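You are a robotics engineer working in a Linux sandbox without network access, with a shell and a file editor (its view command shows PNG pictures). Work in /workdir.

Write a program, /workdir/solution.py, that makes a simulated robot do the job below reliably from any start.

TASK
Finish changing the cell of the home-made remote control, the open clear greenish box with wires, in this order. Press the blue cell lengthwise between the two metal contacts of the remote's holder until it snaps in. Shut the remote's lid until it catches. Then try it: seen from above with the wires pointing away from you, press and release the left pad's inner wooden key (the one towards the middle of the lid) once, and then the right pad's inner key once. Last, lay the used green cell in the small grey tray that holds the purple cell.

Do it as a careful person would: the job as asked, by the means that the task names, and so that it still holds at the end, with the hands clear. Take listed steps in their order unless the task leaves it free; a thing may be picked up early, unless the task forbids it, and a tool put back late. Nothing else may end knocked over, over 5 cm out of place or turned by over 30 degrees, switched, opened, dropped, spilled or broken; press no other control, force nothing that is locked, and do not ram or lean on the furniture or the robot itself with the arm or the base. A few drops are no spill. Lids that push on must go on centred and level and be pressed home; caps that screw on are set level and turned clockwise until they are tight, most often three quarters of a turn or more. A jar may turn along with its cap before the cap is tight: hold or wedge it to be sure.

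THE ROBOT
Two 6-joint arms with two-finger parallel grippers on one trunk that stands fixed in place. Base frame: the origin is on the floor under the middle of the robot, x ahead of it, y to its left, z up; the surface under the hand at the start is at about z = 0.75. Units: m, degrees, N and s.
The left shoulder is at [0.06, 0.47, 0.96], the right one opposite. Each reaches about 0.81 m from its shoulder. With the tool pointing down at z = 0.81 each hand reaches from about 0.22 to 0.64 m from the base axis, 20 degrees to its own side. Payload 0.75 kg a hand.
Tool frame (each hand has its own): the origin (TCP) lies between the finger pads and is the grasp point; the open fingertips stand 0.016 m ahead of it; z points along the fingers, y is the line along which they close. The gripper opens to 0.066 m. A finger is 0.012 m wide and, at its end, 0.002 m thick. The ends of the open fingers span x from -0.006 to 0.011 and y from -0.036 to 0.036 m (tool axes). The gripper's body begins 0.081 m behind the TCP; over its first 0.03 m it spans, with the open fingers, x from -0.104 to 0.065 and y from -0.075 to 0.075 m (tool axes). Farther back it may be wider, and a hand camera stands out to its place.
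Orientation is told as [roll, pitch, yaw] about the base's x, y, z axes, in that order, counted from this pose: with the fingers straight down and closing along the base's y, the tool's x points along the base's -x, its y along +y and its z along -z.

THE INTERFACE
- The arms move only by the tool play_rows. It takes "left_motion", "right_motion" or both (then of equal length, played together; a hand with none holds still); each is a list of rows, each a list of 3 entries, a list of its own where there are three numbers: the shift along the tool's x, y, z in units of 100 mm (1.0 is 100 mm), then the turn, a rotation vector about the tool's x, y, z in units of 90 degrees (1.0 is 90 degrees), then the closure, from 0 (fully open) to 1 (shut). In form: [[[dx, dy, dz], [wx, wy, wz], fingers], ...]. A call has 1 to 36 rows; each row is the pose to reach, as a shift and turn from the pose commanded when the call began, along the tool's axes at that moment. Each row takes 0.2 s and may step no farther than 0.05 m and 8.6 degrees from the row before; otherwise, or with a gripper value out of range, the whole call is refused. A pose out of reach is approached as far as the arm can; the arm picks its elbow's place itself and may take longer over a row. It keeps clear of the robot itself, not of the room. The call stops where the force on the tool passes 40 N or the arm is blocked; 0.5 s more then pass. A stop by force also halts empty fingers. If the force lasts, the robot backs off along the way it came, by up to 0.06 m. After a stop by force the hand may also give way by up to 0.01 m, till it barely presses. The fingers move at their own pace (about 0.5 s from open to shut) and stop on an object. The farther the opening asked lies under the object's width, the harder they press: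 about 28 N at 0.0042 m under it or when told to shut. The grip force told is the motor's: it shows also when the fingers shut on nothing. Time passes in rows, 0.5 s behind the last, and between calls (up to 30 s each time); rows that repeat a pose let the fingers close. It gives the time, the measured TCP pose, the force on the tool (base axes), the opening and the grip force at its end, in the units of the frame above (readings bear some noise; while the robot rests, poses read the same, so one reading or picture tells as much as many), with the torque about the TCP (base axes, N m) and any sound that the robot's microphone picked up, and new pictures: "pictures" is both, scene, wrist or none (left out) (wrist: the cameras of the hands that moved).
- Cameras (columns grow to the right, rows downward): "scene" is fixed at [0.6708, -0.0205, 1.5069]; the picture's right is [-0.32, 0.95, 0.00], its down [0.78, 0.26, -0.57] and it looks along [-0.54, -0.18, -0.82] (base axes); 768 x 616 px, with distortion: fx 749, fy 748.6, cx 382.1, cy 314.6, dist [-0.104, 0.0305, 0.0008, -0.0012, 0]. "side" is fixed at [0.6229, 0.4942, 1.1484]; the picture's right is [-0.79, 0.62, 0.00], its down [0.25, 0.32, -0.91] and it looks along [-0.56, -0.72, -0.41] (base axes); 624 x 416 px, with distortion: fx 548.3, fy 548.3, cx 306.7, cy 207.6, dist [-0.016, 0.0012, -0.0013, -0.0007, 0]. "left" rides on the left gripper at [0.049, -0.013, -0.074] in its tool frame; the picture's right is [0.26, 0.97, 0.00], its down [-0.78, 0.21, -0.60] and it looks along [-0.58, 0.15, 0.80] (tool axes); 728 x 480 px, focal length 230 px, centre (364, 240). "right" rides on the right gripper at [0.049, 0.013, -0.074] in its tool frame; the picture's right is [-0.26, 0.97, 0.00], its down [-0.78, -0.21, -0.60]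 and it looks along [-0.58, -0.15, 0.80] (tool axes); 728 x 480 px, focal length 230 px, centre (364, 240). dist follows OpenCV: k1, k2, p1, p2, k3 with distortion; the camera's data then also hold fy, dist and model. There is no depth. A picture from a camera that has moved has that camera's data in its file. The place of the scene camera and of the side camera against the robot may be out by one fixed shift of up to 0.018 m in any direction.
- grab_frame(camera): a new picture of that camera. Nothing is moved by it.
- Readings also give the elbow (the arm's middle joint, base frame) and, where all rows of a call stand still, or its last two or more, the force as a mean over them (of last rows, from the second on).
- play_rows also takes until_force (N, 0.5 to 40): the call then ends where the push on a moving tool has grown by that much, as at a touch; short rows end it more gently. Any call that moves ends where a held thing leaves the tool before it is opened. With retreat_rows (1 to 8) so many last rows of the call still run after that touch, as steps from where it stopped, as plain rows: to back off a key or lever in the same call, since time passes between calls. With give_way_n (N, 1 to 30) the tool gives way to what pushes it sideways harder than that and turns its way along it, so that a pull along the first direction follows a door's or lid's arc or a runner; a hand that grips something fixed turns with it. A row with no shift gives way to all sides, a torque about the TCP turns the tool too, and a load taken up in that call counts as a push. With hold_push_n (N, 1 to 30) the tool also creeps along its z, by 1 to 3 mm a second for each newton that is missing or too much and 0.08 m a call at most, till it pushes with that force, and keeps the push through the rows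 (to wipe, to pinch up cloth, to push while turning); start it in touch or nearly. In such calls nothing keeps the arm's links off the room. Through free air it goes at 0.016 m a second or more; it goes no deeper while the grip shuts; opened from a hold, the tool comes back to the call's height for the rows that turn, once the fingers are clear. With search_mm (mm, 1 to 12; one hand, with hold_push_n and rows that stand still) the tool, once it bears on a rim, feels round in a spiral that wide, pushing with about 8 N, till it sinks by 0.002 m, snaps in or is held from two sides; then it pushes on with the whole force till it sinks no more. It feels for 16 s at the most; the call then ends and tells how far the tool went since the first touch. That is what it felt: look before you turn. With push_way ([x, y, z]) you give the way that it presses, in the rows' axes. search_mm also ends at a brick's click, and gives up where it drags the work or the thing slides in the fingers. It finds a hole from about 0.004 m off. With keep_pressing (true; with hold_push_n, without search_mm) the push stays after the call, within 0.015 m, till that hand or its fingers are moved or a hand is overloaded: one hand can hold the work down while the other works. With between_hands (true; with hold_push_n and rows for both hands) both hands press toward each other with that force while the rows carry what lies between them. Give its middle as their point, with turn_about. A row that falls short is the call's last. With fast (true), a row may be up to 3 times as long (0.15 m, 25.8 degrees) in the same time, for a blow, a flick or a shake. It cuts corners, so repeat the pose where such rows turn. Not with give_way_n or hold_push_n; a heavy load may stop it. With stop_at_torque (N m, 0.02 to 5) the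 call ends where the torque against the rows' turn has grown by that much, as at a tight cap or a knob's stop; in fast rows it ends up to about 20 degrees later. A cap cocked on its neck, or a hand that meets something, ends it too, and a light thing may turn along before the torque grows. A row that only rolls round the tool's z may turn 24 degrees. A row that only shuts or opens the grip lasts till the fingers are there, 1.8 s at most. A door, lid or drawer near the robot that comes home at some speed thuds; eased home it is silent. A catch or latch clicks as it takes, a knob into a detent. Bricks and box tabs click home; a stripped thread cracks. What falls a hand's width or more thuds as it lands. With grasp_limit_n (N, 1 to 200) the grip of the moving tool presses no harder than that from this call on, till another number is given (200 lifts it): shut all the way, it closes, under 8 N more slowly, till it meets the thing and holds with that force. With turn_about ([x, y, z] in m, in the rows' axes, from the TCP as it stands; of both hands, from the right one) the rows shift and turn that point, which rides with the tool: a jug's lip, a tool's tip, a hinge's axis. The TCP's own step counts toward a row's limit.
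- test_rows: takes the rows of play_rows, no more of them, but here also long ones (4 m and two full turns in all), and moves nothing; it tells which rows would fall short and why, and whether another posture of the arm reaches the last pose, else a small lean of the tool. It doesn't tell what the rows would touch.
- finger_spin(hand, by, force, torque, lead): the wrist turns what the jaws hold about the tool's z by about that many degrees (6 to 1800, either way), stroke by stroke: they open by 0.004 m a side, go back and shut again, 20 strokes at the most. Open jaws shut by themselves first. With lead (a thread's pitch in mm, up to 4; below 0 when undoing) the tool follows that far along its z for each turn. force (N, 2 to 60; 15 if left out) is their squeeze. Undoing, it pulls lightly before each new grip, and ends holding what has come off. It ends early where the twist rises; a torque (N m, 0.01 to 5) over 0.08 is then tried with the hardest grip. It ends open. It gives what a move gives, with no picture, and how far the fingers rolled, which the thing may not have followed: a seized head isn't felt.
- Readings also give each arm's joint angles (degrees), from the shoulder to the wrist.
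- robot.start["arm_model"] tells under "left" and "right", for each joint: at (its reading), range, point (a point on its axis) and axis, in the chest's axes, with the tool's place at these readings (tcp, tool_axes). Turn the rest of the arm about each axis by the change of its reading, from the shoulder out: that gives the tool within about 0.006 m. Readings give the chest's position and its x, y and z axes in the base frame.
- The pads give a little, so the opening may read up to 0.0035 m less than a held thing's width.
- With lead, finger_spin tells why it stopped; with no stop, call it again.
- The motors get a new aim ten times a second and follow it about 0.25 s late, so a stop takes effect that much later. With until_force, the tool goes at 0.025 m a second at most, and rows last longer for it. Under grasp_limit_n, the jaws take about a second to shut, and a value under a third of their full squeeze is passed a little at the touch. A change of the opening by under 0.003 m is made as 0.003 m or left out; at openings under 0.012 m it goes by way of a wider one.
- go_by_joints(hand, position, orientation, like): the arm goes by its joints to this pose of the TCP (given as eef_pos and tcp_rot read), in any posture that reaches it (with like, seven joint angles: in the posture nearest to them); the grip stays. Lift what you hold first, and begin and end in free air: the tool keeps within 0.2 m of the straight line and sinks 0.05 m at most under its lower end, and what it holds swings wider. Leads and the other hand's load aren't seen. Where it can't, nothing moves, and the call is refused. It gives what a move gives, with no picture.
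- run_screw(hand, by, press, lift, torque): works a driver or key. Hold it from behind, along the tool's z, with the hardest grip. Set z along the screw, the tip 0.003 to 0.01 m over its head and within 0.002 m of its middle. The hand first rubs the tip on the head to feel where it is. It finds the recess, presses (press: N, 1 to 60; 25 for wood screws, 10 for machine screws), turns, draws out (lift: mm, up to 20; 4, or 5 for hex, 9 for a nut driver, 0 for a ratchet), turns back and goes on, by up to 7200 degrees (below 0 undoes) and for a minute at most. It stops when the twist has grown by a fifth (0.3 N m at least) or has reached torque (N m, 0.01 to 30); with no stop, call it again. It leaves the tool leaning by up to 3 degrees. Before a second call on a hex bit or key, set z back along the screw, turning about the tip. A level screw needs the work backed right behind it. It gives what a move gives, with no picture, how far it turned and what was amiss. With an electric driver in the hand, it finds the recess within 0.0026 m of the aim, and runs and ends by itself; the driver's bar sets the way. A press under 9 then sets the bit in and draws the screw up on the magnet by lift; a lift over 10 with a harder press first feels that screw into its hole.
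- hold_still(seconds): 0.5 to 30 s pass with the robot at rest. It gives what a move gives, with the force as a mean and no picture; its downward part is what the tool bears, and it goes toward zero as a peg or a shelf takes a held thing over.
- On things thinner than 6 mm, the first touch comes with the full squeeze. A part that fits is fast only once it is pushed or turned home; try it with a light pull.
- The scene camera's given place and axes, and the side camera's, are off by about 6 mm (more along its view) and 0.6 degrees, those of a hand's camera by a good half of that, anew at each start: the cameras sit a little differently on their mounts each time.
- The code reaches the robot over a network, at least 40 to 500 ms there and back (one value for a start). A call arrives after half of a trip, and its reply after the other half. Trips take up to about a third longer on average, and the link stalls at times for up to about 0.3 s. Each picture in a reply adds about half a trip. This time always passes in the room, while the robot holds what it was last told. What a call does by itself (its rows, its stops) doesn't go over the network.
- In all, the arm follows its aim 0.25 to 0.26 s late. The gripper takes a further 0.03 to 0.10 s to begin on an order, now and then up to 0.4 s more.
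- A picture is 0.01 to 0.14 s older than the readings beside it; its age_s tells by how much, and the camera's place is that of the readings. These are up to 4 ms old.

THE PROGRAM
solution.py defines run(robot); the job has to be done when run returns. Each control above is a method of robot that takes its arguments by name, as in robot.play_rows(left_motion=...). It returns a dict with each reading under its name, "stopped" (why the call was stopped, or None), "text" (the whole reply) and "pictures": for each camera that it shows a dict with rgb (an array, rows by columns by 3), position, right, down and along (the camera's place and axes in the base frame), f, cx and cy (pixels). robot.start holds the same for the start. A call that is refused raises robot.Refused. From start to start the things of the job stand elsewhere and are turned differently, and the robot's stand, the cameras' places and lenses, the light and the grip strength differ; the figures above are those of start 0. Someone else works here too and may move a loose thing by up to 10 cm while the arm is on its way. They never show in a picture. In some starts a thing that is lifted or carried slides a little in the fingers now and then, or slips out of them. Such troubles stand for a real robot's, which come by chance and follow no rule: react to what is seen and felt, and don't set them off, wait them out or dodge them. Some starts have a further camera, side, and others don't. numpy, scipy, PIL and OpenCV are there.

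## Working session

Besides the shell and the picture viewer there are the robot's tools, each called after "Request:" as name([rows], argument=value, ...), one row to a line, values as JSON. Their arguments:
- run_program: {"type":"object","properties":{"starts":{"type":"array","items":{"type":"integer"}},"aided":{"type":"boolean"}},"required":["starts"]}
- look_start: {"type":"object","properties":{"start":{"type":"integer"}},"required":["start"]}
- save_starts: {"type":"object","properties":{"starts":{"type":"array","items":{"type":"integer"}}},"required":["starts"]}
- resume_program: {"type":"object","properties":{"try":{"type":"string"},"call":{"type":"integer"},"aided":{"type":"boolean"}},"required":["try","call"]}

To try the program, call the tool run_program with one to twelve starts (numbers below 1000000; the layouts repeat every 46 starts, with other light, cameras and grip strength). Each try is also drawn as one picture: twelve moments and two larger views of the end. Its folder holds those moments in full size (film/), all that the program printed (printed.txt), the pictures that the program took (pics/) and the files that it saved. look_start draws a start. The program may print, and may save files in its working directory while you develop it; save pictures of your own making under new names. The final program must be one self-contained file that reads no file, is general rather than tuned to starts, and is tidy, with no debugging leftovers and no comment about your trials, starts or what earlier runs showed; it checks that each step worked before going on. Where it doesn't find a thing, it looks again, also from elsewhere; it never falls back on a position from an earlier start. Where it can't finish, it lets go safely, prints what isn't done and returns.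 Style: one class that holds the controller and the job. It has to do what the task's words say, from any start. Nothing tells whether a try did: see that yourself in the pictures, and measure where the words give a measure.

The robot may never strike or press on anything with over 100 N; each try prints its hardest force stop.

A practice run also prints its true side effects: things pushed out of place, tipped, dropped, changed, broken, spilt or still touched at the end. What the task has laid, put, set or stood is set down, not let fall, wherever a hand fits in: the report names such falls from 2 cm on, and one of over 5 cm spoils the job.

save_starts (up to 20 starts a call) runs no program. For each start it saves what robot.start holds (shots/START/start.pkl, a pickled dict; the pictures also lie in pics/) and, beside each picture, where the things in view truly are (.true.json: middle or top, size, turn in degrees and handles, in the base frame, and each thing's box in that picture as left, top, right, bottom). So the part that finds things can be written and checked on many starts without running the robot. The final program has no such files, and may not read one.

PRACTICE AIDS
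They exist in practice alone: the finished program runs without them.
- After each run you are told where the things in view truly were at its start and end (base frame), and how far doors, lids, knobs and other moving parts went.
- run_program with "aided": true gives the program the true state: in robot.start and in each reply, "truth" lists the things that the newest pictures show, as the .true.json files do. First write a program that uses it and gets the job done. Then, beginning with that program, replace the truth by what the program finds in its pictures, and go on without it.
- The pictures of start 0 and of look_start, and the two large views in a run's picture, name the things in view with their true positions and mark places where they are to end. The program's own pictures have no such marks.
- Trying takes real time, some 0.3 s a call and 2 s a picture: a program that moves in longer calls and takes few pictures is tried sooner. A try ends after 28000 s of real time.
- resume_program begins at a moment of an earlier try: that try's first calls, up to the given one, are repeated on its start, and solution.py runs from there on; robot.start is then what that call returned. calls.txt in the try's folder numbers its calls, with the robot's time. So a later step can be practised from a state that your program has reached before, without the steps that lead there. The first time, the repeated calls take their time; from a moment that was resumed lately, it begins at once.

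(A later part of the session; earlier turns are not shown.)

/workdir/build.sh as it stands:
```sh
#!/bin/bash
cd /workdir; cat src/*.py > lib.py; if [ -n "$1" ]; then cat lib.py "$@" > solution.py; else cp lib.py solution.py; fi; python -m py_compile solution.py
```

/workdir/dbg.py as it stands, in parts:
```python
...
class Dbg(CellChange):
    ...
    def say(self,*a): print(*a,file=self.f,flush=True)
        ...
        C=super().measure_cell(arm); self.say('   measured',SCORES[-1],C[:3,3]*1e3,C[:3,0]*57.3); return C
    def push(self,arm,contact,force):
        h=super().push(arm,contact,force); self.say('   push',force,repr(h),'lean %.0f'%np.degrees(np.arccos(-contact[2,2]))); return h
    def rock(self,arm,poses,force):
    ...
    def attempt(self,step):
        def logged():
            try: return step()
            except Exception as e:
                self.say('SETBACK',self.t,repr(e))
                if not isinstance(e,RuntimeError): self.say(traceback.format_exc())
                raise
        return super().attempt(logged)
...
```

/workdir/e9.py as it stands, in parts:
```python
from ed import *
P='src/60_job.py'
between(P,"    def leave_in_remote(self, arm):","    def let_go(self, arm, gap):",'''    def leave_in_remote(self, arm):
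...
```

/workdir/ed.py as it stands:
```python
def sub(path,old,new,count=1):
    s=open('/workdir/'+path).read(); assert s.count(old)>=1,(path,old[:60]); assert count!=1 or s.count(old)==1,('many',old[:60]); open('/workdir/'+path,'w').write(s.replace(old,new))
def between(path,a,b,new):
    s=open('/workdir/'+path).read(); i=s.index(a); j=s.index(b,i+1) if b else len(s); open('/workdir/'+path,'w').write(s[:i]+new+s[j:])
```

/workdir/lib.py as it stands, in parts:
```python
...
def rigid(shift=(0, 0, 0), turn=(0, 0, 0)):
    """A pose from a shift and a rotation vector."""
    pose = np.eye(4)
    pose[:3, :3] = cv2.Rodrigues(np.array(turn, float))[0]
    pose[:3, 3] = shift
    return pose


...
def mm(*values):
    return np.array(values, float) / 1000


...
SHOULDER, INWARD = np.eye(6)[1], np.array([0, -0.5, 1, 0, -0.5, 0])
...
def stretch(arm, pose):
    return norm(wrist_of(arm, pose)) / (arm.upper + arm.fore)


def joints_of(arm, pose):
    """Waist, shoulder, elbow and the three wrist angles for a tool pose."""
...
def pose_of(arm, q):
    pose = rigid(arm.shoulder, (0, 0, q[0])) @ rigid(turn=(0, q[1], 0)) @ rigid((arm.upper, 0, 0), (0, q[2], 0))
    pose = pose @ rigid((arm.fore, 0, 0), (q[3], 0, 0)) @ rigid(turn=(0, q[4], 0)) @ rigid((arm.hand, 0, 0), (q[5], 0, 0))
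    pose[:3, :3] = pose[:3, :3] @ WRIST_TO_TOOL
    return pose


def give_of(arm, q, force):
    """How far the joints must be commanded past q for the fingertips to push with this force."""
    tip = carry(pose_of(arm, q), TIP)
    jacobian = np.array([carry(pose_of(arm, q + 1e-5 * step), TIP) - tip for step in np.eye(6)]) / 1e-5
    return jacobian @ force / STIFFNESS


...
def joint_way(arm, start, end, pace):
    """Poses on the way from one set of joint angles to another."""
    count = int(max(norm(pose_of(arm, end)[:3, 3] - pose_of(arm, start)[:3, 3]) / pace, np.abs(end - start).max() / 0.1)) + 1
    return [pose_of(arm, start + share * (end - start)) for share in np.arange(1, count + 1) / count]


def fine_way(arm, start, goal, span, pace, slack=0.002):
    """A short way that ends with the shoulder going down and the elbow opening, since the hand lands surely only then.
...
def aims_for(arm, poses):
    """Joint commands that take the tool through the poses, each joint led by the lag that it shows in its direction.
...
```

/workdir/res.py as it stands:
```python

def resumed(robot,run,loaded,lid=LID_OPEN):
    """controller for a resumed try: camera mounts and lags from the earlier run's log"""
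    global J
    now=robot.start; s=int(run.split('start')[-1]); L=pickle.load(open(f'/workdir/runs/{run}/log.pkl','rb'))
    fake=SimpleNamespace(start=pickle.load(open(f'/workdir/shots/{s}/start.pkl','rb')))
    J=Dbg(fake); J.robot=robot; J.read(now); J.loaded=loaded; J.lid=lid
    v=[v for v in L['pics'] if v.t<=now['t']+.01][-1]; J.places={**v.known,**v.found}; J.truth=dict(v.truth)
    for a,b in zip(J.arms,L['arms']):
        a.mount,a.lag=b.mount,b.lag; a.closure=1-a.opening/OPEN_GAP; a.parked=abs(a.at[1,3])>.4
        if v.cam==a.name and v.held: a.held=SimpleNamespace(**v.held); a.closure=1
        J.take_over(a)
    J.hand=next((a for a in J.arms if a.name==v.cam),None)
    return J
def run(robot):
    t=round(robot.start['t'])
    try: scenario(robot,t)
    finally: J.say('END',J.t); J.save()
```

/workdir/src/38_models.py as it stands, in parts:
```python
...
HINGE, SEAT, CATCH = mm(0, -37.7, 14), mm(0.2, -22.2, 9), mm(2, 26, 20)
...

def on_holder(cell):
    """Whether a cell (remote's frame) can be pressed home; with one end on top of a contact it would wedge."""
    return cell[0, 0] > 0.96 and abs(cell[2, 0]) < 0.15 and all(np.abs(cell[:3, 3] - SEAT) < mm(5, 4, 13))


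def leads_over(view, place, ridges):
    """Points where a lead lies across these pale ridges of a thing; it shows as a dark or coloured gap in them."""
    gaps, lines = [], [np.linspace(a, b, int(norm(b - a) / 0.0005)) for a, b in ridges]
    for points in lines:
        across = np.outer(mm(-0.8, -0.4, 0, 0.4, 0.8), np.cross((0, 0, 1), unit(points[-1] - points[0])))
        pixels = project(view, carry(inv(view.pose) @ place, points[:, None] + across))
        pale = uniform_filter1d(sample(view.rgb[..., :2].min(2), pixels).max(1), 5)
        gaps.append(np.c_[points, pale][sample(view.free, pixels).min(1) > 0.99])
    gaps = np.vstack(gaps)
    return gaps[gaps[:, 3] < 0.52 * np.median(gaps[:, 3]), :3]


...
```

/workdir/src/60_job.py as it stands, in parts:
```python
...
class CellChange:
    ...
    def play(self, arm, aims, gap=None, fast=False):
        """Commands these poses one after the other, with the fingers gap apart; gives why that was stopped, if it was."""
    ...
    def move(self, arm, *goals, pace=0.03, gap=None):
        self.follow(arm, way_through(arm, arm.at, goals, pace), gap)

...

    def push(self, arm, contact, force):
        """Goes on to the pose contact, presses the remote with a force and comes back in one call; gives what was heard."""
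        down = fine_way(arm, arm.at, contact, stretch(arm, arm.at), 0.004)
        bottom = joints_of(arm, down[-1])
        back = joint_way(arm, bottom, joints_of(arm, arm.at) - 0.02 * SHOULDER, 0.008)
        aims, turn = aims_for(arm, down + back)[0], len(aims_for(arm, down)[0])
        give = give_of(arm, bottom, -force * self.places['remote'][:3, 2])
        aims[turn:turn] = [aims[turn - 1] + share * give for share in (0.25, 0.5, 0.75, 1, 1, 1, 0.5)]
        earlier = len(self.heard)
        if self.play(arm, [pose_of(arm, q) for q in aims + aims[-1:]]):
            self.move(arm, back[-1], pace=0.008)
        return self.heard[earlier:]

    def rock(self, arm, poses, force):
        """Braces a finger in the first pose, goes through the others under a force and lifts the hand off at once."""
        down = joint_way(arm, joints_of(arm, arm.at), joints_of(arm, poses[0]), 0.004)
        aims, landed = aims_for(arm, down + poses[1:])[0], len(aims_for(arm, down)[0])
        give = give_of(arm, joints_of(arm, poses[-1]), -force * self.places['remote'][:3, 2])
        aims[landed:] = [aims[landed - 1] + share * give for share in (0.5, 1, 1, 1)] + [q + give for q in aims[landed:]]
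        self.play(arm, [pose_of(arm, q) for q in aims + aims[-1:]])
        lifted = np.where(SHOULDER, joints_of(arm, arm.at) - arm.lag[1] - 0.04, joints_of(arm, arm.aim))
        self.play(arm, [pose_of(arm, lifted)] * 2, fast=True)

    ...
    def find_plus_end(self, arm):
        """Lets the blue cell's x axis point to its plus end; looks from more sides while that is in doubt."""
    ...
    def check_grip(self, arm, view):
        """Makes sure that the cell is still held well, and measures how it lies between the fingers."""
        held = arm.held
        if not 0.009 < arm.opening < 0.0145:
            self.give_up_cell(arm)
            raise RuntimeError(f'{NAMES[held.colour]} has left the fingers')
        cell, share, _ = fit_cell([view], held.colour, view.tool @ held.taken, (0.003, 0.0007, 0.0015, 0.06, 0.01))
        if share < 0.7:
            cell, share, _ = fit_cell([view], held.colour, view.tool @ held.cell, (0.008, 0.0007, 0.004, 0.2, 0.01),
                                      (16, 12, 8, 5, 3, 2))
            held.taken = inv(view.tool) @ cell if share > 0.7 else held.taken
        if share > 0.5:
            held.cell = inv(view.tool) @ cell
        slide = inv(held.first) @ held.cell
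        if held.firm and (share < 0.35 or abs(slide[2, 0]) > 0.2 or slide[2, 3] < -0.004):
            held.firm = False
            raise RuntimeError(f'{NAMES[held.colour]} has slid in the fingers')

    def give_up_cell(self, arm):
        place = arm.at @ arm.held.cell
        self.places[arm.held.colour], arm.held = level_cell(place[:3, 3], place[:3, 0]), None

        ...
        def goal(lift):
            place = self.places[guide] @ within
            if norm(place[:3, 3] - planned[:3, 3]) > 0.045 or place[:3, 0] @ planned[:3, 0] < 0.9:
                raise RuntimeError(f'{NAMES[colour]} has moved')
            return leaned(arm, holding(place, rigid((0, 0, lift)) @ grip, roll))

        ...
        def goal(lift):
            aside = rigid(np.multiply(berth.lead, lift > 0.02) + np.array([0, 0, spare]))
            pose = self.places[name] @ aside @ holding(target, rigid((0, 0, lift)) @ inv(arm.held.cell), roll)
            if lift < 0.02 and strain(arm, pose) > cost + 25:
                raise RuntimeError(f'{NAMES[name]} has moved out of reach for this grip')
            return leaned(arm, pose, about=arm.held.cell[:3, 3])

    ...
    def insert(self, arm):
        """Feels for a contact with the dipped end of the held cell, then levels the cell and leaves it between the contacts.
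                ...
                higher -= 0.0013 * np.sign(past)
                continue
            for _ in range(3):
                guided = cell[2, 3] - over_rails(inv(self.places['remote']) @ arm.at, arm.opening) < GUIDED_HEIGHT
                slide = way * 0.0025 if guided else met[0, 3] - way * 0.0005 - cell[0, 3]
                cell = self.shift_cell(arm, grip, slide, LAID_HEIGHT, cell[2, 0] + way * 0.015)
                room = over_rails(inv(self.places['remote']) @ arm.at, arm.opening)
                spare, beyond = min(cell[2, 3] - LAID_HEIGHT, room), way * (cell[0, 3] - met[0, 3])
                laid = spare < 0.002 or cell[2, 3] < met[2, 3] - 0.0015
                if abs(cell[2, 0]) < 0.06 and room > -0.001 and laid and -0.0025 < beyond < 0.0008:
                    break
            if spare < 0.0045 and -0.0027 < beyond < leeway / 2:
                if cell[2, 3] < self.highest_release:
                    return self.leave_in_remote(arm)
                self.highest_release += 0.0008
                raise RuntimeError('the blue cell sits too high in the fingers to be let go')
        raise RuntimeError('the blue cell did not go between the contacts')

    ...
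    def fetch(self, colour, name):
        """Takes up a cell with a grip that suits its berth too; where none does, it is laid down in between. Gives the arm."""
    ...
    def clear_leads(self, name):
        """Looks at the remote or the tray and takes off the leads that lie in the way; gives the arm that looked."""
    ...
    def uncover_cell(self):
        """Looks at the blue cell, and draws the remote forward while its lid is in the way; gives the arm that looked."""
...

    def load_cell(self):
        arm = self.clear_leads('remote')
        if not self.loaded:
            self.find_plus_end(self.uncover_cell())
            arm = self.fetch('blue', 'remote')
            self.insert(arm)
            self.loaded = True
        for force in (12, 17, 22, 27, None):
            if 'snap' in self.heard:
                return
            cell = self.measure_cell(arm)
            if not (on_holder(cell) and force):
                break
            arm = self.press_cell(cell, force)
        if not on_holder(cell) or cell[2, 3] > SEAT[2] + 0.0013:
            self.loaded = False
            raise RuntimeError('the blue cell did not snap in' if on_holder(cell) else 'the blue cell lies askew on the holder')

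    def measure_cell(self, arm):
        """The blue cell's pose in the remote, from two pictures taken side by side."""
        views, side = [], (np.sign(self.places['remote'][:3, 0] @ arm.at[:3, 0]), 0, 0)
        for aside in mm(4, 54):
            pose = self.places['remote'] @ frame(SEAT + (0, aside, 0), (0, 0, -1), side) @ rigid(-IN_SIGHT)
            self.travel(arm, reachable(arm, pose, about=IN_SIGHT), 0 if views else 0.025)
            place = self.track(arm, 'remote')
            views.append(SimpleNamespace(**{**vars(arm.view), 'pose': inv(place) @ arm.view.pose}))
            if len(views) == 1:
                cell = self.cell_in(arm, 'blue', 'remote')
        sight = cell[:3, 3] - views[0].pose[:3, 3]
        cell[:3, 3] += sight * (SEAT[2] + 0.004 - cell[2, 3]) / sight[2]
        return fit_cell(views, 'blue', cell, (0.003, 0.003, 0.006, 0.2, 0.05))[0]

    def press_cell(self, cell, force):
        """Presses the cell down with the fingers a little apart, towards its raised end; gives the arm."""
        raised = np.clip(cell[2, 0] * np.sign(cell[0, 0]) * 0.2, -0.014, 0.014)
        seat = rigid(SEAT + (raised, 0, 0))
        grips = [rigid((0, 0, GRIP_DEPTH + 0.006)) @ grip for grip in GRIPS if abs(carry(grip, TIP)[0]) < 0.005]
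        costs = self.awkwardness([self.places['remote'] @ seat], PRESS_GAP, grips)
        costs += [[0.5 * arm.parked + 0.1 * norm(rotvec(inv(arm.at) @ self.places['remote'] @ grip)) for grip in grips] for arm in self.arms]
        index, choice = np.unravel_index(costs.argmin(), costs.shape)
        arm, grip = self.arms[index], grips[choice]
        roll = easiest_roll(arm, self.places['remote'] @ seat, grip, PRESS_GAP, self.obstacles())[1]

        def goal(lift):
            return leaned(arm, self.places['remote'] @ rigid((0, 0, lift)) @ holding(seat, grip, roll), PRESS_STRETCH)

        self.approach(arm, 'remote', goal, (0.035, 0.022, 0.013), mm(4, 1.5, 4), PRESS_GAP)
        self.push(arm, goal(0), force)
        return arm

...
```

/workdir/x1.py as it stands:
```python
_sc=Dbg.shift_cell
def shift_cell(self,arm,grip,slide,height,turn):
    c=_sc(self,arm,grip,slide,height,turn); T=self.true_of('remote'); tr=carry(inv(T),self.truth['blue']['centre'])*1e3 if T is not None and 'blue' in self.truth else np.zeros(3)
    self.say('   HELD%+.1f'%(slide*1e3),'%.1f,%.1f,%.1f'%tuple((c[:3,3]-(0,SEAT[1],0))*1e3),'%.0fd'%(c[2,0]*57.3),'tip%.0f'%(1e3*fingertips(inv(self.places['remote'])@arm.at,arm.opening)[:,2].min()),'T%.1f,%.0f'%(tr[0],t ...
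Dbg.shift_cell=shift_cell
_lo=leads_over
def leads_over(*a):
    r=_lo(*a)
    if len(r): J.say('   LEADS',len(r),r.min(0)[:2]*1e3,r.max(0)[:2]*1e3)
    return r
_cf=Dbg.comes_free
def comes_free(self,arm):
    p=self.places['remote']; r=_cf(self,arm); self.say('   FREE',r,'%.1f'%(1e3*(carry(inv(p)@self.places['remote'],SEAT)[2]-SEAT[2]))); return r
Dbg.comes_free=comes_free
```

```bash
cd /workdir; cat > /tmp/e.py <<'E'
import sys; sys.path.insert(0,'/workdir')
from ed import *
J='src/60_job.py'
between(J,'    def push(self','    def rock(self','''    def push(self, arm, contact, force, shove=0):
        """Goes on to the pose contact, presses the remote with a force and comes back in one call; gives what was heard.

        A shove along the holder is added once the force bears.
        """
        down = fine_way(arm, arm.at, contact, stretch(arm, arm.at), 0.004)
        bottom = joints_of(arm, down[-1])
        back = joint_way(arm, bottom, joints_of(arm, arm.at) - 0.02 * SHOULDER, 0.008)
        aims, turn = aims_for(arm, down + back)[0], len(aims_for(arm, down)[0])
        shares = ((0, 0.25), (0, 0.5), (0, 0.75), (0.3, 1), (0.6, 1), (1, 1), (1, 1), (1, 1), (0.3, 0.5))
        loads = [self.places['remote'][:3, :3] @ (along * shove, 0, -onto * force) for along, onto in shares]
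        aims[turn:turn] = [aims[turn - 1] + give_of(arm, bottom, load) for load in loads]
        earlier = len(self.heard)
        if self.play(arm, [pose_of(arm, q) for q in aims + aims[-1:]]):
            self.move(arm, back[-1], pace=0.008)
        return self.heard[earlier:]

''')
between(J,'    def load_cell(self','    def measure_cell(self','''    def load_cell(self):
        arm = self.clear_leads('remote')
        if not self.loaded and 'snap' not in self.heard:
            self.find_plus_end(self.uncover_cell())
            arm = self.fetch('blue', 'remote')
            self.insert(arm)
        for force in (12, 17, 22, 22, 25, 25, None):
            if 'snap' in self.heard:
                return
            cell = self.measure_cell(arm)
            if not on_holder(cell) or not force or (force > 22 and is_seated(cell)):
                break
            arm = self.press_cell(cell, force)
        if not is_seated(cell):
            self.loaded = False
            raise RuntimeError('the blue cell did not snap in' if on_holder(cell) else 'the blue cell lies askew on the holder')

''')
sub(J,'''        """Presses the cell down with the fingers a little apart, towards its raised end; gives the arm."""
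        raised = np.clip(cell[2, 0] * np.sign(cell[0, 0]) * 0.2, -0.014, 0.014)
        seat = rigid(SEAT + (raised, 0, 0))
''','''        """Presses the cell down with the fingers a little apart, towards its raised end; gives the arm.

        An end that lies on top of a contact is shoved off it.
        """
        slope = cell[2, 0] * np.sign(cell[0, 0])
        seat = rigid(SEAT + (np.clip(0.2 * slope, -0.014, 0.014), 0, 0))
''')
sub(J,"        self.push(arm, goal(0), force)\n        return arm","        self.push(arm, goal(0), force, -np.sign(slope) * force * (abs(slope) > 0.13))\n        return arm")
sub(J,'''        self.give_up_cell(arm)
        for left in range(5, -1, -1):''','''        self.give_up_cell(arm)
        self.loaded = True
        for left in range(5, -1, -1):''')
sub(J,'''                laid = spare < 0.002 or cell[2, 3] < met[2, 3] - 0.0015
                if abs(cell[2, 0]) < 0.06 and room > -0.001 and laid and -0.0025 < beyond < 0.0008:
                    break
            if spare < 0.0045 and -0.0027 < beyond < leeway / 2:
''','''                laid = spare < 0.002 or cell[2, 3] < met[2, 3] - 0.0015
                aside = abs(cell[1, 3] - SEAT[1])
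                if abs(cell[2, 0]) < 0.06 and room > -0.001 and laid and aside < 0.003 and -0.0025 < beyond < 0.0008:
                    break
            if spare < 0.0045 and aside < 0.0035 and -0.0027 < beyond < leeway / 2:
''')
between('src/38_models.py','def on_holder','def leads_over','''def on_holder(cell):
    """Whether a cell (remote's frame) lies so that it can be pressed home."""
    return abs(cell[0, 0]) > 0.94 and all(np.abs(cell[:3, 3] - SEAT) < mm(5, 4, 13))


def is_seated(cell):
    return on_holder(cell) and abs(cell[2, 0]) < 0.08 and cell[2, 3] < SEAT[2] + 0.0013


''')
sub('dbg.py','''def push(self,arm,contact,force):
        h=super().push(arm,contact,force); self.say('   push',force,repr(h),''','''def push(self,arm,contact,force,shove=0):
        h=super().push(arm,contact,force,shove); self.say('   push',force,repr(h),shove,''')
E
python /tmp/e.py; ./build.sh dbg.py x1.py; grep -n "def find_cell" -A14 src/60_job.py | tail -3; cat src/30_cells.py
```

```text
232-
233-    def find_model(self, view, name, known):
234-        def rated(place, score):
# ---------------------------------------------------------------- cells (a cell's x axis runs along it, to its plus end)

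CELL_LENGTH, CELL_RADIUS = 0.0476, 0.00655
HALO = 0.3  # pixels by which blur widens a cell
TINTS = {'blue': (-1, 0, 1), 'green': (-0.5, 1, -0.5)}
HUES = {'blue': (198, 232), 'green': (110, 165), 'purple': (238, 290)}


def tint(view, colour):
    """How strongly each pixel shows a cell's colour."""
    return view.rgb @ np.array(TINTS[colour], np.float32) / (view.rgb.sum(2) + 120)


def without_cell(view, colour):
    """The picture with the broad patches of a cell's colour masked out."""
    patches = (blur(tint(view, colour), 1.0) > 0.12).astype(np.uint8)
    for operation, size in ((cv2.MORPH_OPEN, 7), (cv2.MORPH_CLOSE, 9), (cv2.MORPH_DILATE, 7)):
        patches = cv2.morphologyEx(patches, operation, np.ones((size, size)))
    return SimpleNamespace(**{**vars(view), 'free': view.free * (1 - patches)})


def has_colour(view, place, colour):
    """Whether the more vivid half of a cell at place has the hue of this colour."""
    points = mm(*[(x, y, 0) for x in range(-20, 21, 2) for y in range(-4, 5, 2)])
    pixels = project(view, carry(inv(view.pose) @ place, points))
    pixels = pixels[sample(view.free, pixels) > 0.99]
    if len(pixels) < 10:
        return False
    rgb = np.stack([sample(view.rgb[..., k], pixels) for k in range(3)], -1)
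    chroma = np.ptp(rgb, axis=1) / (rgb.sum(1) + 120)
    vivid = chroma >= np.median(chroma)
    return chroma[vivid].mean() > 0.07 and HUES[colour][0] < 360 * rgb_to_hsv(*rgb[vivid].mean(0))[0] < HUES[colour][1]


def cell_outline(view, place):
    """Pixels and inward normals of the outline of a cell at place (camera frame)."""
    middle, axis = place[:3, 3], place[:3, 0]
    toward = (middle @ axis) * axis - middle
    limb = np.arccos(min(CELL_RADIUS / norm(toward), 0.99))
    toward = unit(toward)
    across = np.cross(axis, toward)
    runs = [(np.linspace(-0.46, 0.46, 14), np.full(14, side * limb)) for side in (1, -1)]
    for end in (0.5, -0.5):
        faces_us = end * (middle @ axis + end * CELL_LENGTH) < 0
        arc = np.linspace(-0.7, 0.7, 9)
        runs.append((np.full(9, end), np.pi + arc * (np.pi - limb) if faces_us else arc * limb))
    pixels, normals = [], []
    for shares, angles in runs:
        points = middle + np.outer(shares * CELL_LENGTH, axis)
        points += CELL_RADIUS * (np.outer(np.cos(angles), toward) + np.outer(np.sin(angles), across))
        pixels.append(project(view, points))
        normals.append(unit(np.gradient(pixels[-1], axis=0))[:, ::-1] * [-1, 1])
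    pixels, normals = np.concatenate(pixels), np.concatenate(normals)
    return pixels, normals * np.sign(((pixels.mean(0) - pixels) * normals).sum(1))[:, None]


def fit_cell(views, colour, guess, spread, reaches=(8, 5, 3, 2, 2)):
    """Refines a cell's pose; spread tells how far it may shift along its three axes and turn about y and z."""
    def pose(values):
        return guess @ rigid(values[:3], (0, *values[3:5]))

    def outline(values):
        lines = [cell_outline(view, inv(view.pose) @ pose(values)) for view in views]
        return [(pixels - (HALO + values[5]) * inward, inward) for pixels, inward in lines]

    def without_print(view):
        size = 1 + 2 * round(0.002 * view.focal[0] / norm(guess[:3, 3] - view.pose[:3, 3]))
        return cv2.morphologyEx(blur(view.rgb @ np.float32(TINTS[colour]), 0.7), cv2.MORPH_CLOSE, np.ones((size, size)))

    pictures = [(without_print(view), view.free) for view in views]
    values, share, visible = fit_edges(outline, pictures, np.array([*spread, HALO]), 3.5, reaches)
    return pose(values), share, visible


def level_cell(middle, axis, up=(0, 0, 1)):
    """A cell's pose with its x axis along axis and its z axis as near to up as that allows."""
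    return frame(middle, np.cross(axis, np.cross(up, axis)), axis)


def groove_lead(view, cell):
    """By how much the blue cell glints more near its +x end than near the other; only the plus end has a groove that does."""
    place = inv(view.pose) @ cell
    middle, axis = place[:3, 3], place[:3, 0]
    toward = unit((middle @ axis) * axis - middle)
    along, angles = np.arange(-27, 27.1, 0.25) / 1000, np.linspace(-0.9, 0.9, 19)[:, None, None]
    ring = np.cos(angles) * toward + np.sin(angles) * np.cross(axis, toward)
    pixels = project(view, middle + along[:, None] * axis + CELL_RADIUS * ring)
    light = sample(np.log(view.rgb[..., :2].sum(2) + 60), pixels)
    sleeve = sample(tint(view, 'blue') * view.free, pixels) > 0.15
    ridge = np.maximum(0, light[:, 6:-6] - np.maximum(light[:, :-12], light[:, 12:])) * sleeve[:, :-12] * sleeve[:, 12:]
    glint = np.sqrt((ridge ** 2).mean(0))
    return glint[-34:].max() - glint[:34].max()


def cells_in(view, colour):
    """Poses of the cells of this colour in the picture, the clearest first."""
    patches = cv2.morphologyEx((blur(tint(view, colour), 1.0) > 0.07) * view.free, cv2.MORPH_CLOSE, np.ones((5, 5)))
    count, labels, stats, _ = cv2.connectedComponentsWithStats(patches.astype(np.uint8))
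    found = []
    for label in np.nonzero(stats[1:count, cv2.CC_STAT_AREA] > 40)[0] + 1:
        points = on_level(view, np.argwhere(labels == label)[:, ::-1], TABLE + 0.007)
        middle = points.mean(0)
        _, widths, axes = np.linalg.svd((points - middle) / np.sqrt(len(points) / 12), full_matrices=False)
        if not (0.02 < widths[0] < 0.09 and all(low < at < high for at, (low, high) in zip(middle, WORK_AREA))):
            continue
        reach = max(4, round(0.006 * view.focal[0] / norm(middle - view.pose[:3, 3])))
        pose, share, visible = fit_cell([view], colour, level_cell(middle, axes[0]), (0.008, 0.008, 0.008, 0.08, 0.2),
                                        (reach, reach, 3, 2, 2))
        if share > 0.6 and visible > 0.4 and has_colour(view, pose, colour):
            found.append((share * np.sqrt(visible), pose))
    return [pose for _, pose in sorted(found, key=lambda one: -one[0])]
```

```bash
cd /workdir; cat > x25.py <<'E'

def scenario(robot,t):
    s=int(os.getcwd().split('start')[-1])
    J=resumed(robot,{71:'058',63:'055',52:'048',16:'045',49:'048'}[s]+f'_start{s}',True); arm=J.hand; J.moving='blue'
    print(J.attempt(J.load_cell))
    print(*[l[:100] for l in open('log.txt') if 'measured' in l or 'push' in l or '!!' in l or 'shove' in l])
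E
./build.sh dbg.py res.py x25.py
```

```text
(no output)
```

Request:
resume_program(try="045_start16", call=109, aided=true)

```text
start 16: the program ran to its end; ended at 214 s after 35 calls; force stops 0; side effects: none; picture: runs/066_start16/film.png
truly, at the start (base frame, m): remote control middle [0.555, 0.03, 0.76], turned -169.0 degrees; remote control lid middle [0.544, 0.09, 0.792], turned to 120.2 degrees (shut 0.0, open 125.0); left pad inner key middle [0.559, 0.101, 0.795], slid to -0.0 (shut 0.0, open 0.002); right pad inner key middle [0.519, 0.094, 0.797], slid to -0.0 (shut 0.0, open 0.002); lithium cell middle [0.314, -0.003, 0.757], turned -3.0 degrees; cell tray top [0.39, 0.1, 0.753], turned -90.0 degrees; lithium cell middle [0.35, -0.17, 0.757], turned -90.0 degrees; near gear motor middle [0.475, -0.033, 0.755], turned 32.0 degrees; near gear motor flag middle [0.463, -0.014, 0.755], turned to 0.0 degrees (shut 0.0, open 360.0); near small motor middle [0.493, -0.025, 0.758], turned 14.0 degrees; near small motor flag middle [0.492, -0.02, 0.758], turned to -0.0 degrees (shut 0.0, open 360.0); cell tray middle [0.39, 0.1, 0.757], turned -90.0 degrees; lithium cell middle [0.414, 0.1, 0.761], turned -89.0 degrees; right pad forward key middle [0.506, 0.098, 0.809], slid to -0.0 (shut 0.0, open 0.002); right pad outer key middle [0.495, 0.089, 0.796], slid to -0.0 (shut 0.0, open 0.002); far gear motor middle [0.543, -0.075, 0.755], turned 5.0 degrees
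truly, at the end (base frame, m): remote control middle [0.545, 0.024, 0.76], turned -168.0 degrees; remote control lid middle [0.532, 0.085, 0.791], turned to 122.8 degrees (shut 0.0, open 125.0); left pad inner key middle [0.548, 0.096, 0.794], slid to -0.0 (shut 0.0, open 0.002); right pad inner key middle [0.508, 0.088, 0.795], slid to -0.0 (shut 0.0, open 0.002); lithium cell middle [0.314, -0.003, 0.757], turned -3.0 degrees; cell tray top [0.39, 0.1, 0.753], turned -90.0 degrees; lithium cell middle [0.54, 0.045, 0.759], turned -169.0 degrees; left pad inner switch plunger middle [0.564, 0.023, 0.764], slid to -0.0 (shut 0.0, open 0.001); right pad reverse key middle [0.498, 0.078, 0.784], slid to -0.0 (shut 0.0, open 0.002); left pad reverse switch plunger middle [0.575, 0.038, 0.764], slid to -0.0 (shut 0.0, open 0.001); right pad outer key middle [0.484, 0.083, 0.795], slid to -0.0 (shut 0.0, open 0.002); right pad forward key middle [0.494, 0.093, 0.807], slid to -0.0 (shut 0.0, open 0.002); left pad forward switch plunger middle [0.58, 0.012, 0.764], slid to -0.0 (shut 0.0, open 0.001); left pad reverse key middle [0.563, 0.092, 0.783], slid to -0.0 (shut 0.0, open 0.002); left pad outer switch plunger middle [0.59, 0.027, 0.764], slid to -0.0 (shut 0.0, open 0.001); near small motor flag middle [0.492, -0.02, 0.758], turned to -0.0 degrees (shut 0.0, open 360.0)
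truly, parts that move: remote control lid turns from 0 (shut) to 125 (open) degrees: 120.2 at the start, 120.2 to 122.8 on the way, 122.8 at the end; left pad inner key slides from 0 (shut) to 2 (open) mm: -0 at the start, -0 to -0 on the way, -0 at the end; right pad inner key slides from 0 (shut) to 2 (open) mm: -0 at the start, -0 to -0 on the way, -0 at the end; near gear motor flag turns from 0 (shut) to 360 (open) degrees: 0 at the start, 0 to 0 on the way, 0 at the end; near small motor flag turns from 0 (shut) to 360 (open) degrees: -0 at the start, -0 to -0 on the way, -0 at the end; right pad forward key slides from 0 (shut) to 2 (open) mm: -0 at the start, -0 to -0 on the way, -0 at the end; right pad outer key slides from 0 (shut) to 2 (open) mm: -0 at the start, -0 to -0 on the way, -0 at the end; far gear motor flag turns from 0 (shut) to 360 (open) degrees: -0 at the start, -0 to -0 on the way, -0 at the end
None
  !! 156.3 None {'taken': ''}
    measured 1.0 [  0.3 -22.6  13.7] [-55.8   1.9 -13.1]
    push 12 '' -12.0 lean 19
    measured 0.9 [ -0.6 -22.7  12.9] [-55.5   1.5 -14. ]
   !! 214.1 None {'heard': 'snap'}
    push 17 'snap' -17.0 lean 23
```

Request:
resume_program(try="048_start52", call=111, aided=true)

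```text
start 52: the program ran to its end; ended at 255 s after 79 calls; force stops 1, the hardest at 40 N; side effects: none; picture: runs/067_start52/film.png
truly, at the start (base frame, m): remote control middle [0.567, 0.044, 0.76], turned -4.0 degrees; remote control lid middle [0.562, -0.017, 0.792], turned to 120.2 degrees (shut 0.0, open 125.0); left pad inner key middle [0.544, -0.024, 0.795], slid to -0.0 (shut 0.0, open 0.002); right pad inner key middle [0.584, -0.027, 0.797], slid to -0.0 (shut 0.0, open 0.002); lithium cell middle [0.299, 0.008, 0.757], turned -3.0 degrees; cell tray top [0.39, 0.1, 0.753], turned -90.0 degrees; lithium cell middle [0.35, -0.17, 0.757], turned -90.0 degrees; lithium cell middle [0.414, 0.1, 0.761], turned -89.0 degrees; cell tray middle [0.39, 0.1, 0.757], turned -90.0 degrees; left pad forward key middle [0.53, -0.03, 0.808], slid to -0.0 (shut 0.0, open 0.002); left pad outer key middle [0.516, -0.022, 0.797], slid to -0.0 (shut 0.0, open 0.002); craft stick middle [0.49, 0.185, 0.751], turned -87.0 degrees; craft stick middle [0.497, 0.212, 0.751], turned -80.0 degrees; craft stick offcut middle [0.425, 0.302, 0.751], turned 10.0 degrees; craft stick middle [0.504, 0.239, 0.751], turned -87.0 degrees; craft stick middle [0.49, 0.266, 0.751], turned -82.0 degrees
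truly, at the end (base frame, m): remote control middle [0.558, 0.041, 0.76], turned -8.0 degrees; remote control lid middle [0.548, -0.021, 0.791], turned to 123.3 degrees (shut 0.0, open 125.0); left pad inner key middle [0.53, -0.027, 0.794], slid to -0.0 (shut 0.0, open 0.002); right pad inner key middle [0.57, -0.033, 0.795], slid to -0.0 (shut 0.0, open 0.002); lithium cell middle [0.299, 0.008, 0.757], turned -3.0 degrees; cell tray top [0.39, 0.1, 0.753], turned -90.0 degrees; right pad inner switch plunger middle [0.58, 0.044, 0.764], slid to -0.0 (shut 0.0, open 0.001); right pad reverse switch plunger middle [0.59, 0.029, 0.764], slid to -0.0 (shut 0.0, open 0.001); lithium cell middle [0.555, 0.018, 0.759], turned -7.0 degrees; right pad outer switch plunger middle [0.601, 0.041, 0.764], slid to -0.0 (shut 0.0, open 0.001); right pad forward switch plunger middle [0.595, 0.056, 0.764], slid to -0.0 (shut 0.0, open 0.001); right pad reverse key middle [0.583, -0.027, 0.784], slid to -0.0 (shut 0.0, open 0.002); right pad outer key middle [0.595, -0.036, 0.795], slid to -0.0 (shut 0.0, open 0.002); left pad reverse key middle [0.517, -0.018, 0.783], slid to -0.0 (shut 0.0, open 0.002); right pad forward key middle [0.582, -0.042, 0.807], slid to -0.0 (shut 0.0, open 0.002); left pad forward key middle [0.516, -0.033, 0.806], slid to -0.0 (shut 0.0, open 0.002)
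truly, parts that move: remote control lid turns from 0 (shut) to 125 (open) degrees: 120.2 at the start, 120.2 to 123.3 on the way, 123.3 at the end; left pad inner key slides from 0 (shut) to 2 (open) mm: -0 at the start, -0 to -0 on the way, -0 at the end; right pad inner key slides from 0 (shut) to 2 (open) mm: -0 at the start, -0 to -0 on the way, -0 at the end; left pad forward key slides from 0 (shut) to 2 (open) mm: -0 at the start, -0 to -0 on the way, -0 at the end; left pad outer key slides from 0 (shut) to 2 (open) mm: -0 at the start, -0 to -0 on the way, -0 at the end; right pad inner switch plunger slides from 0 (shut) to 1 (open) mm: -0 at the start, -0 to -0 on the way, -0 at the end; far small motor flag turns from 0 (shut) to 360 (open) degrees: -0 at the start, -0 to -0 on the way, -0 at the end; right pad forward switch plunger slides from 0 (shut) to 1 (open) mm: -0 at the start, -0 to -0 on the way, -0 at the end
None
  !! 152.2 None {'taken': ''}
    measured 0.91 [ -0.3 -22.1  14.3] [55.5 -0.1 14.2]
    push 12 '' -12.0 lean 29
    measured 0.93 [ -0.1 -21.7  14.8] [56.3 -1.2 10.4]
    push 17 '' -17.0 lean 29
    measured 0.95 [ -0.  -22.   14.7] [55.8 -0.2 12.9]
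    push 22 '' -22.0 lean 29
    measured 0.9 [ -0.1 -21.9  14.7] [56.3 -1.4 10.6]
    push 22 '' -22.0 lean 29
    measured 0.93 [ -0.2 -21.8  14.8] [56.4 -2.3  9.9]
   !! 252.4 stopped in row 12 (left hand): the force on the tool passed its limit at 40 N (the readin    push 25 'snap' -25.0 lean 27
```

```bash
cd /workdir; python - <<'E'
from ed import *
sub('src/60_job.py','-np.sign(slope) * force * (abs(slope) > 0.13))','-np.sign(slope) * (force + 6) * (abs(slope) > 0.13))')
E
./build.sh dbg.py x1.py
```

```text
(no output)
```

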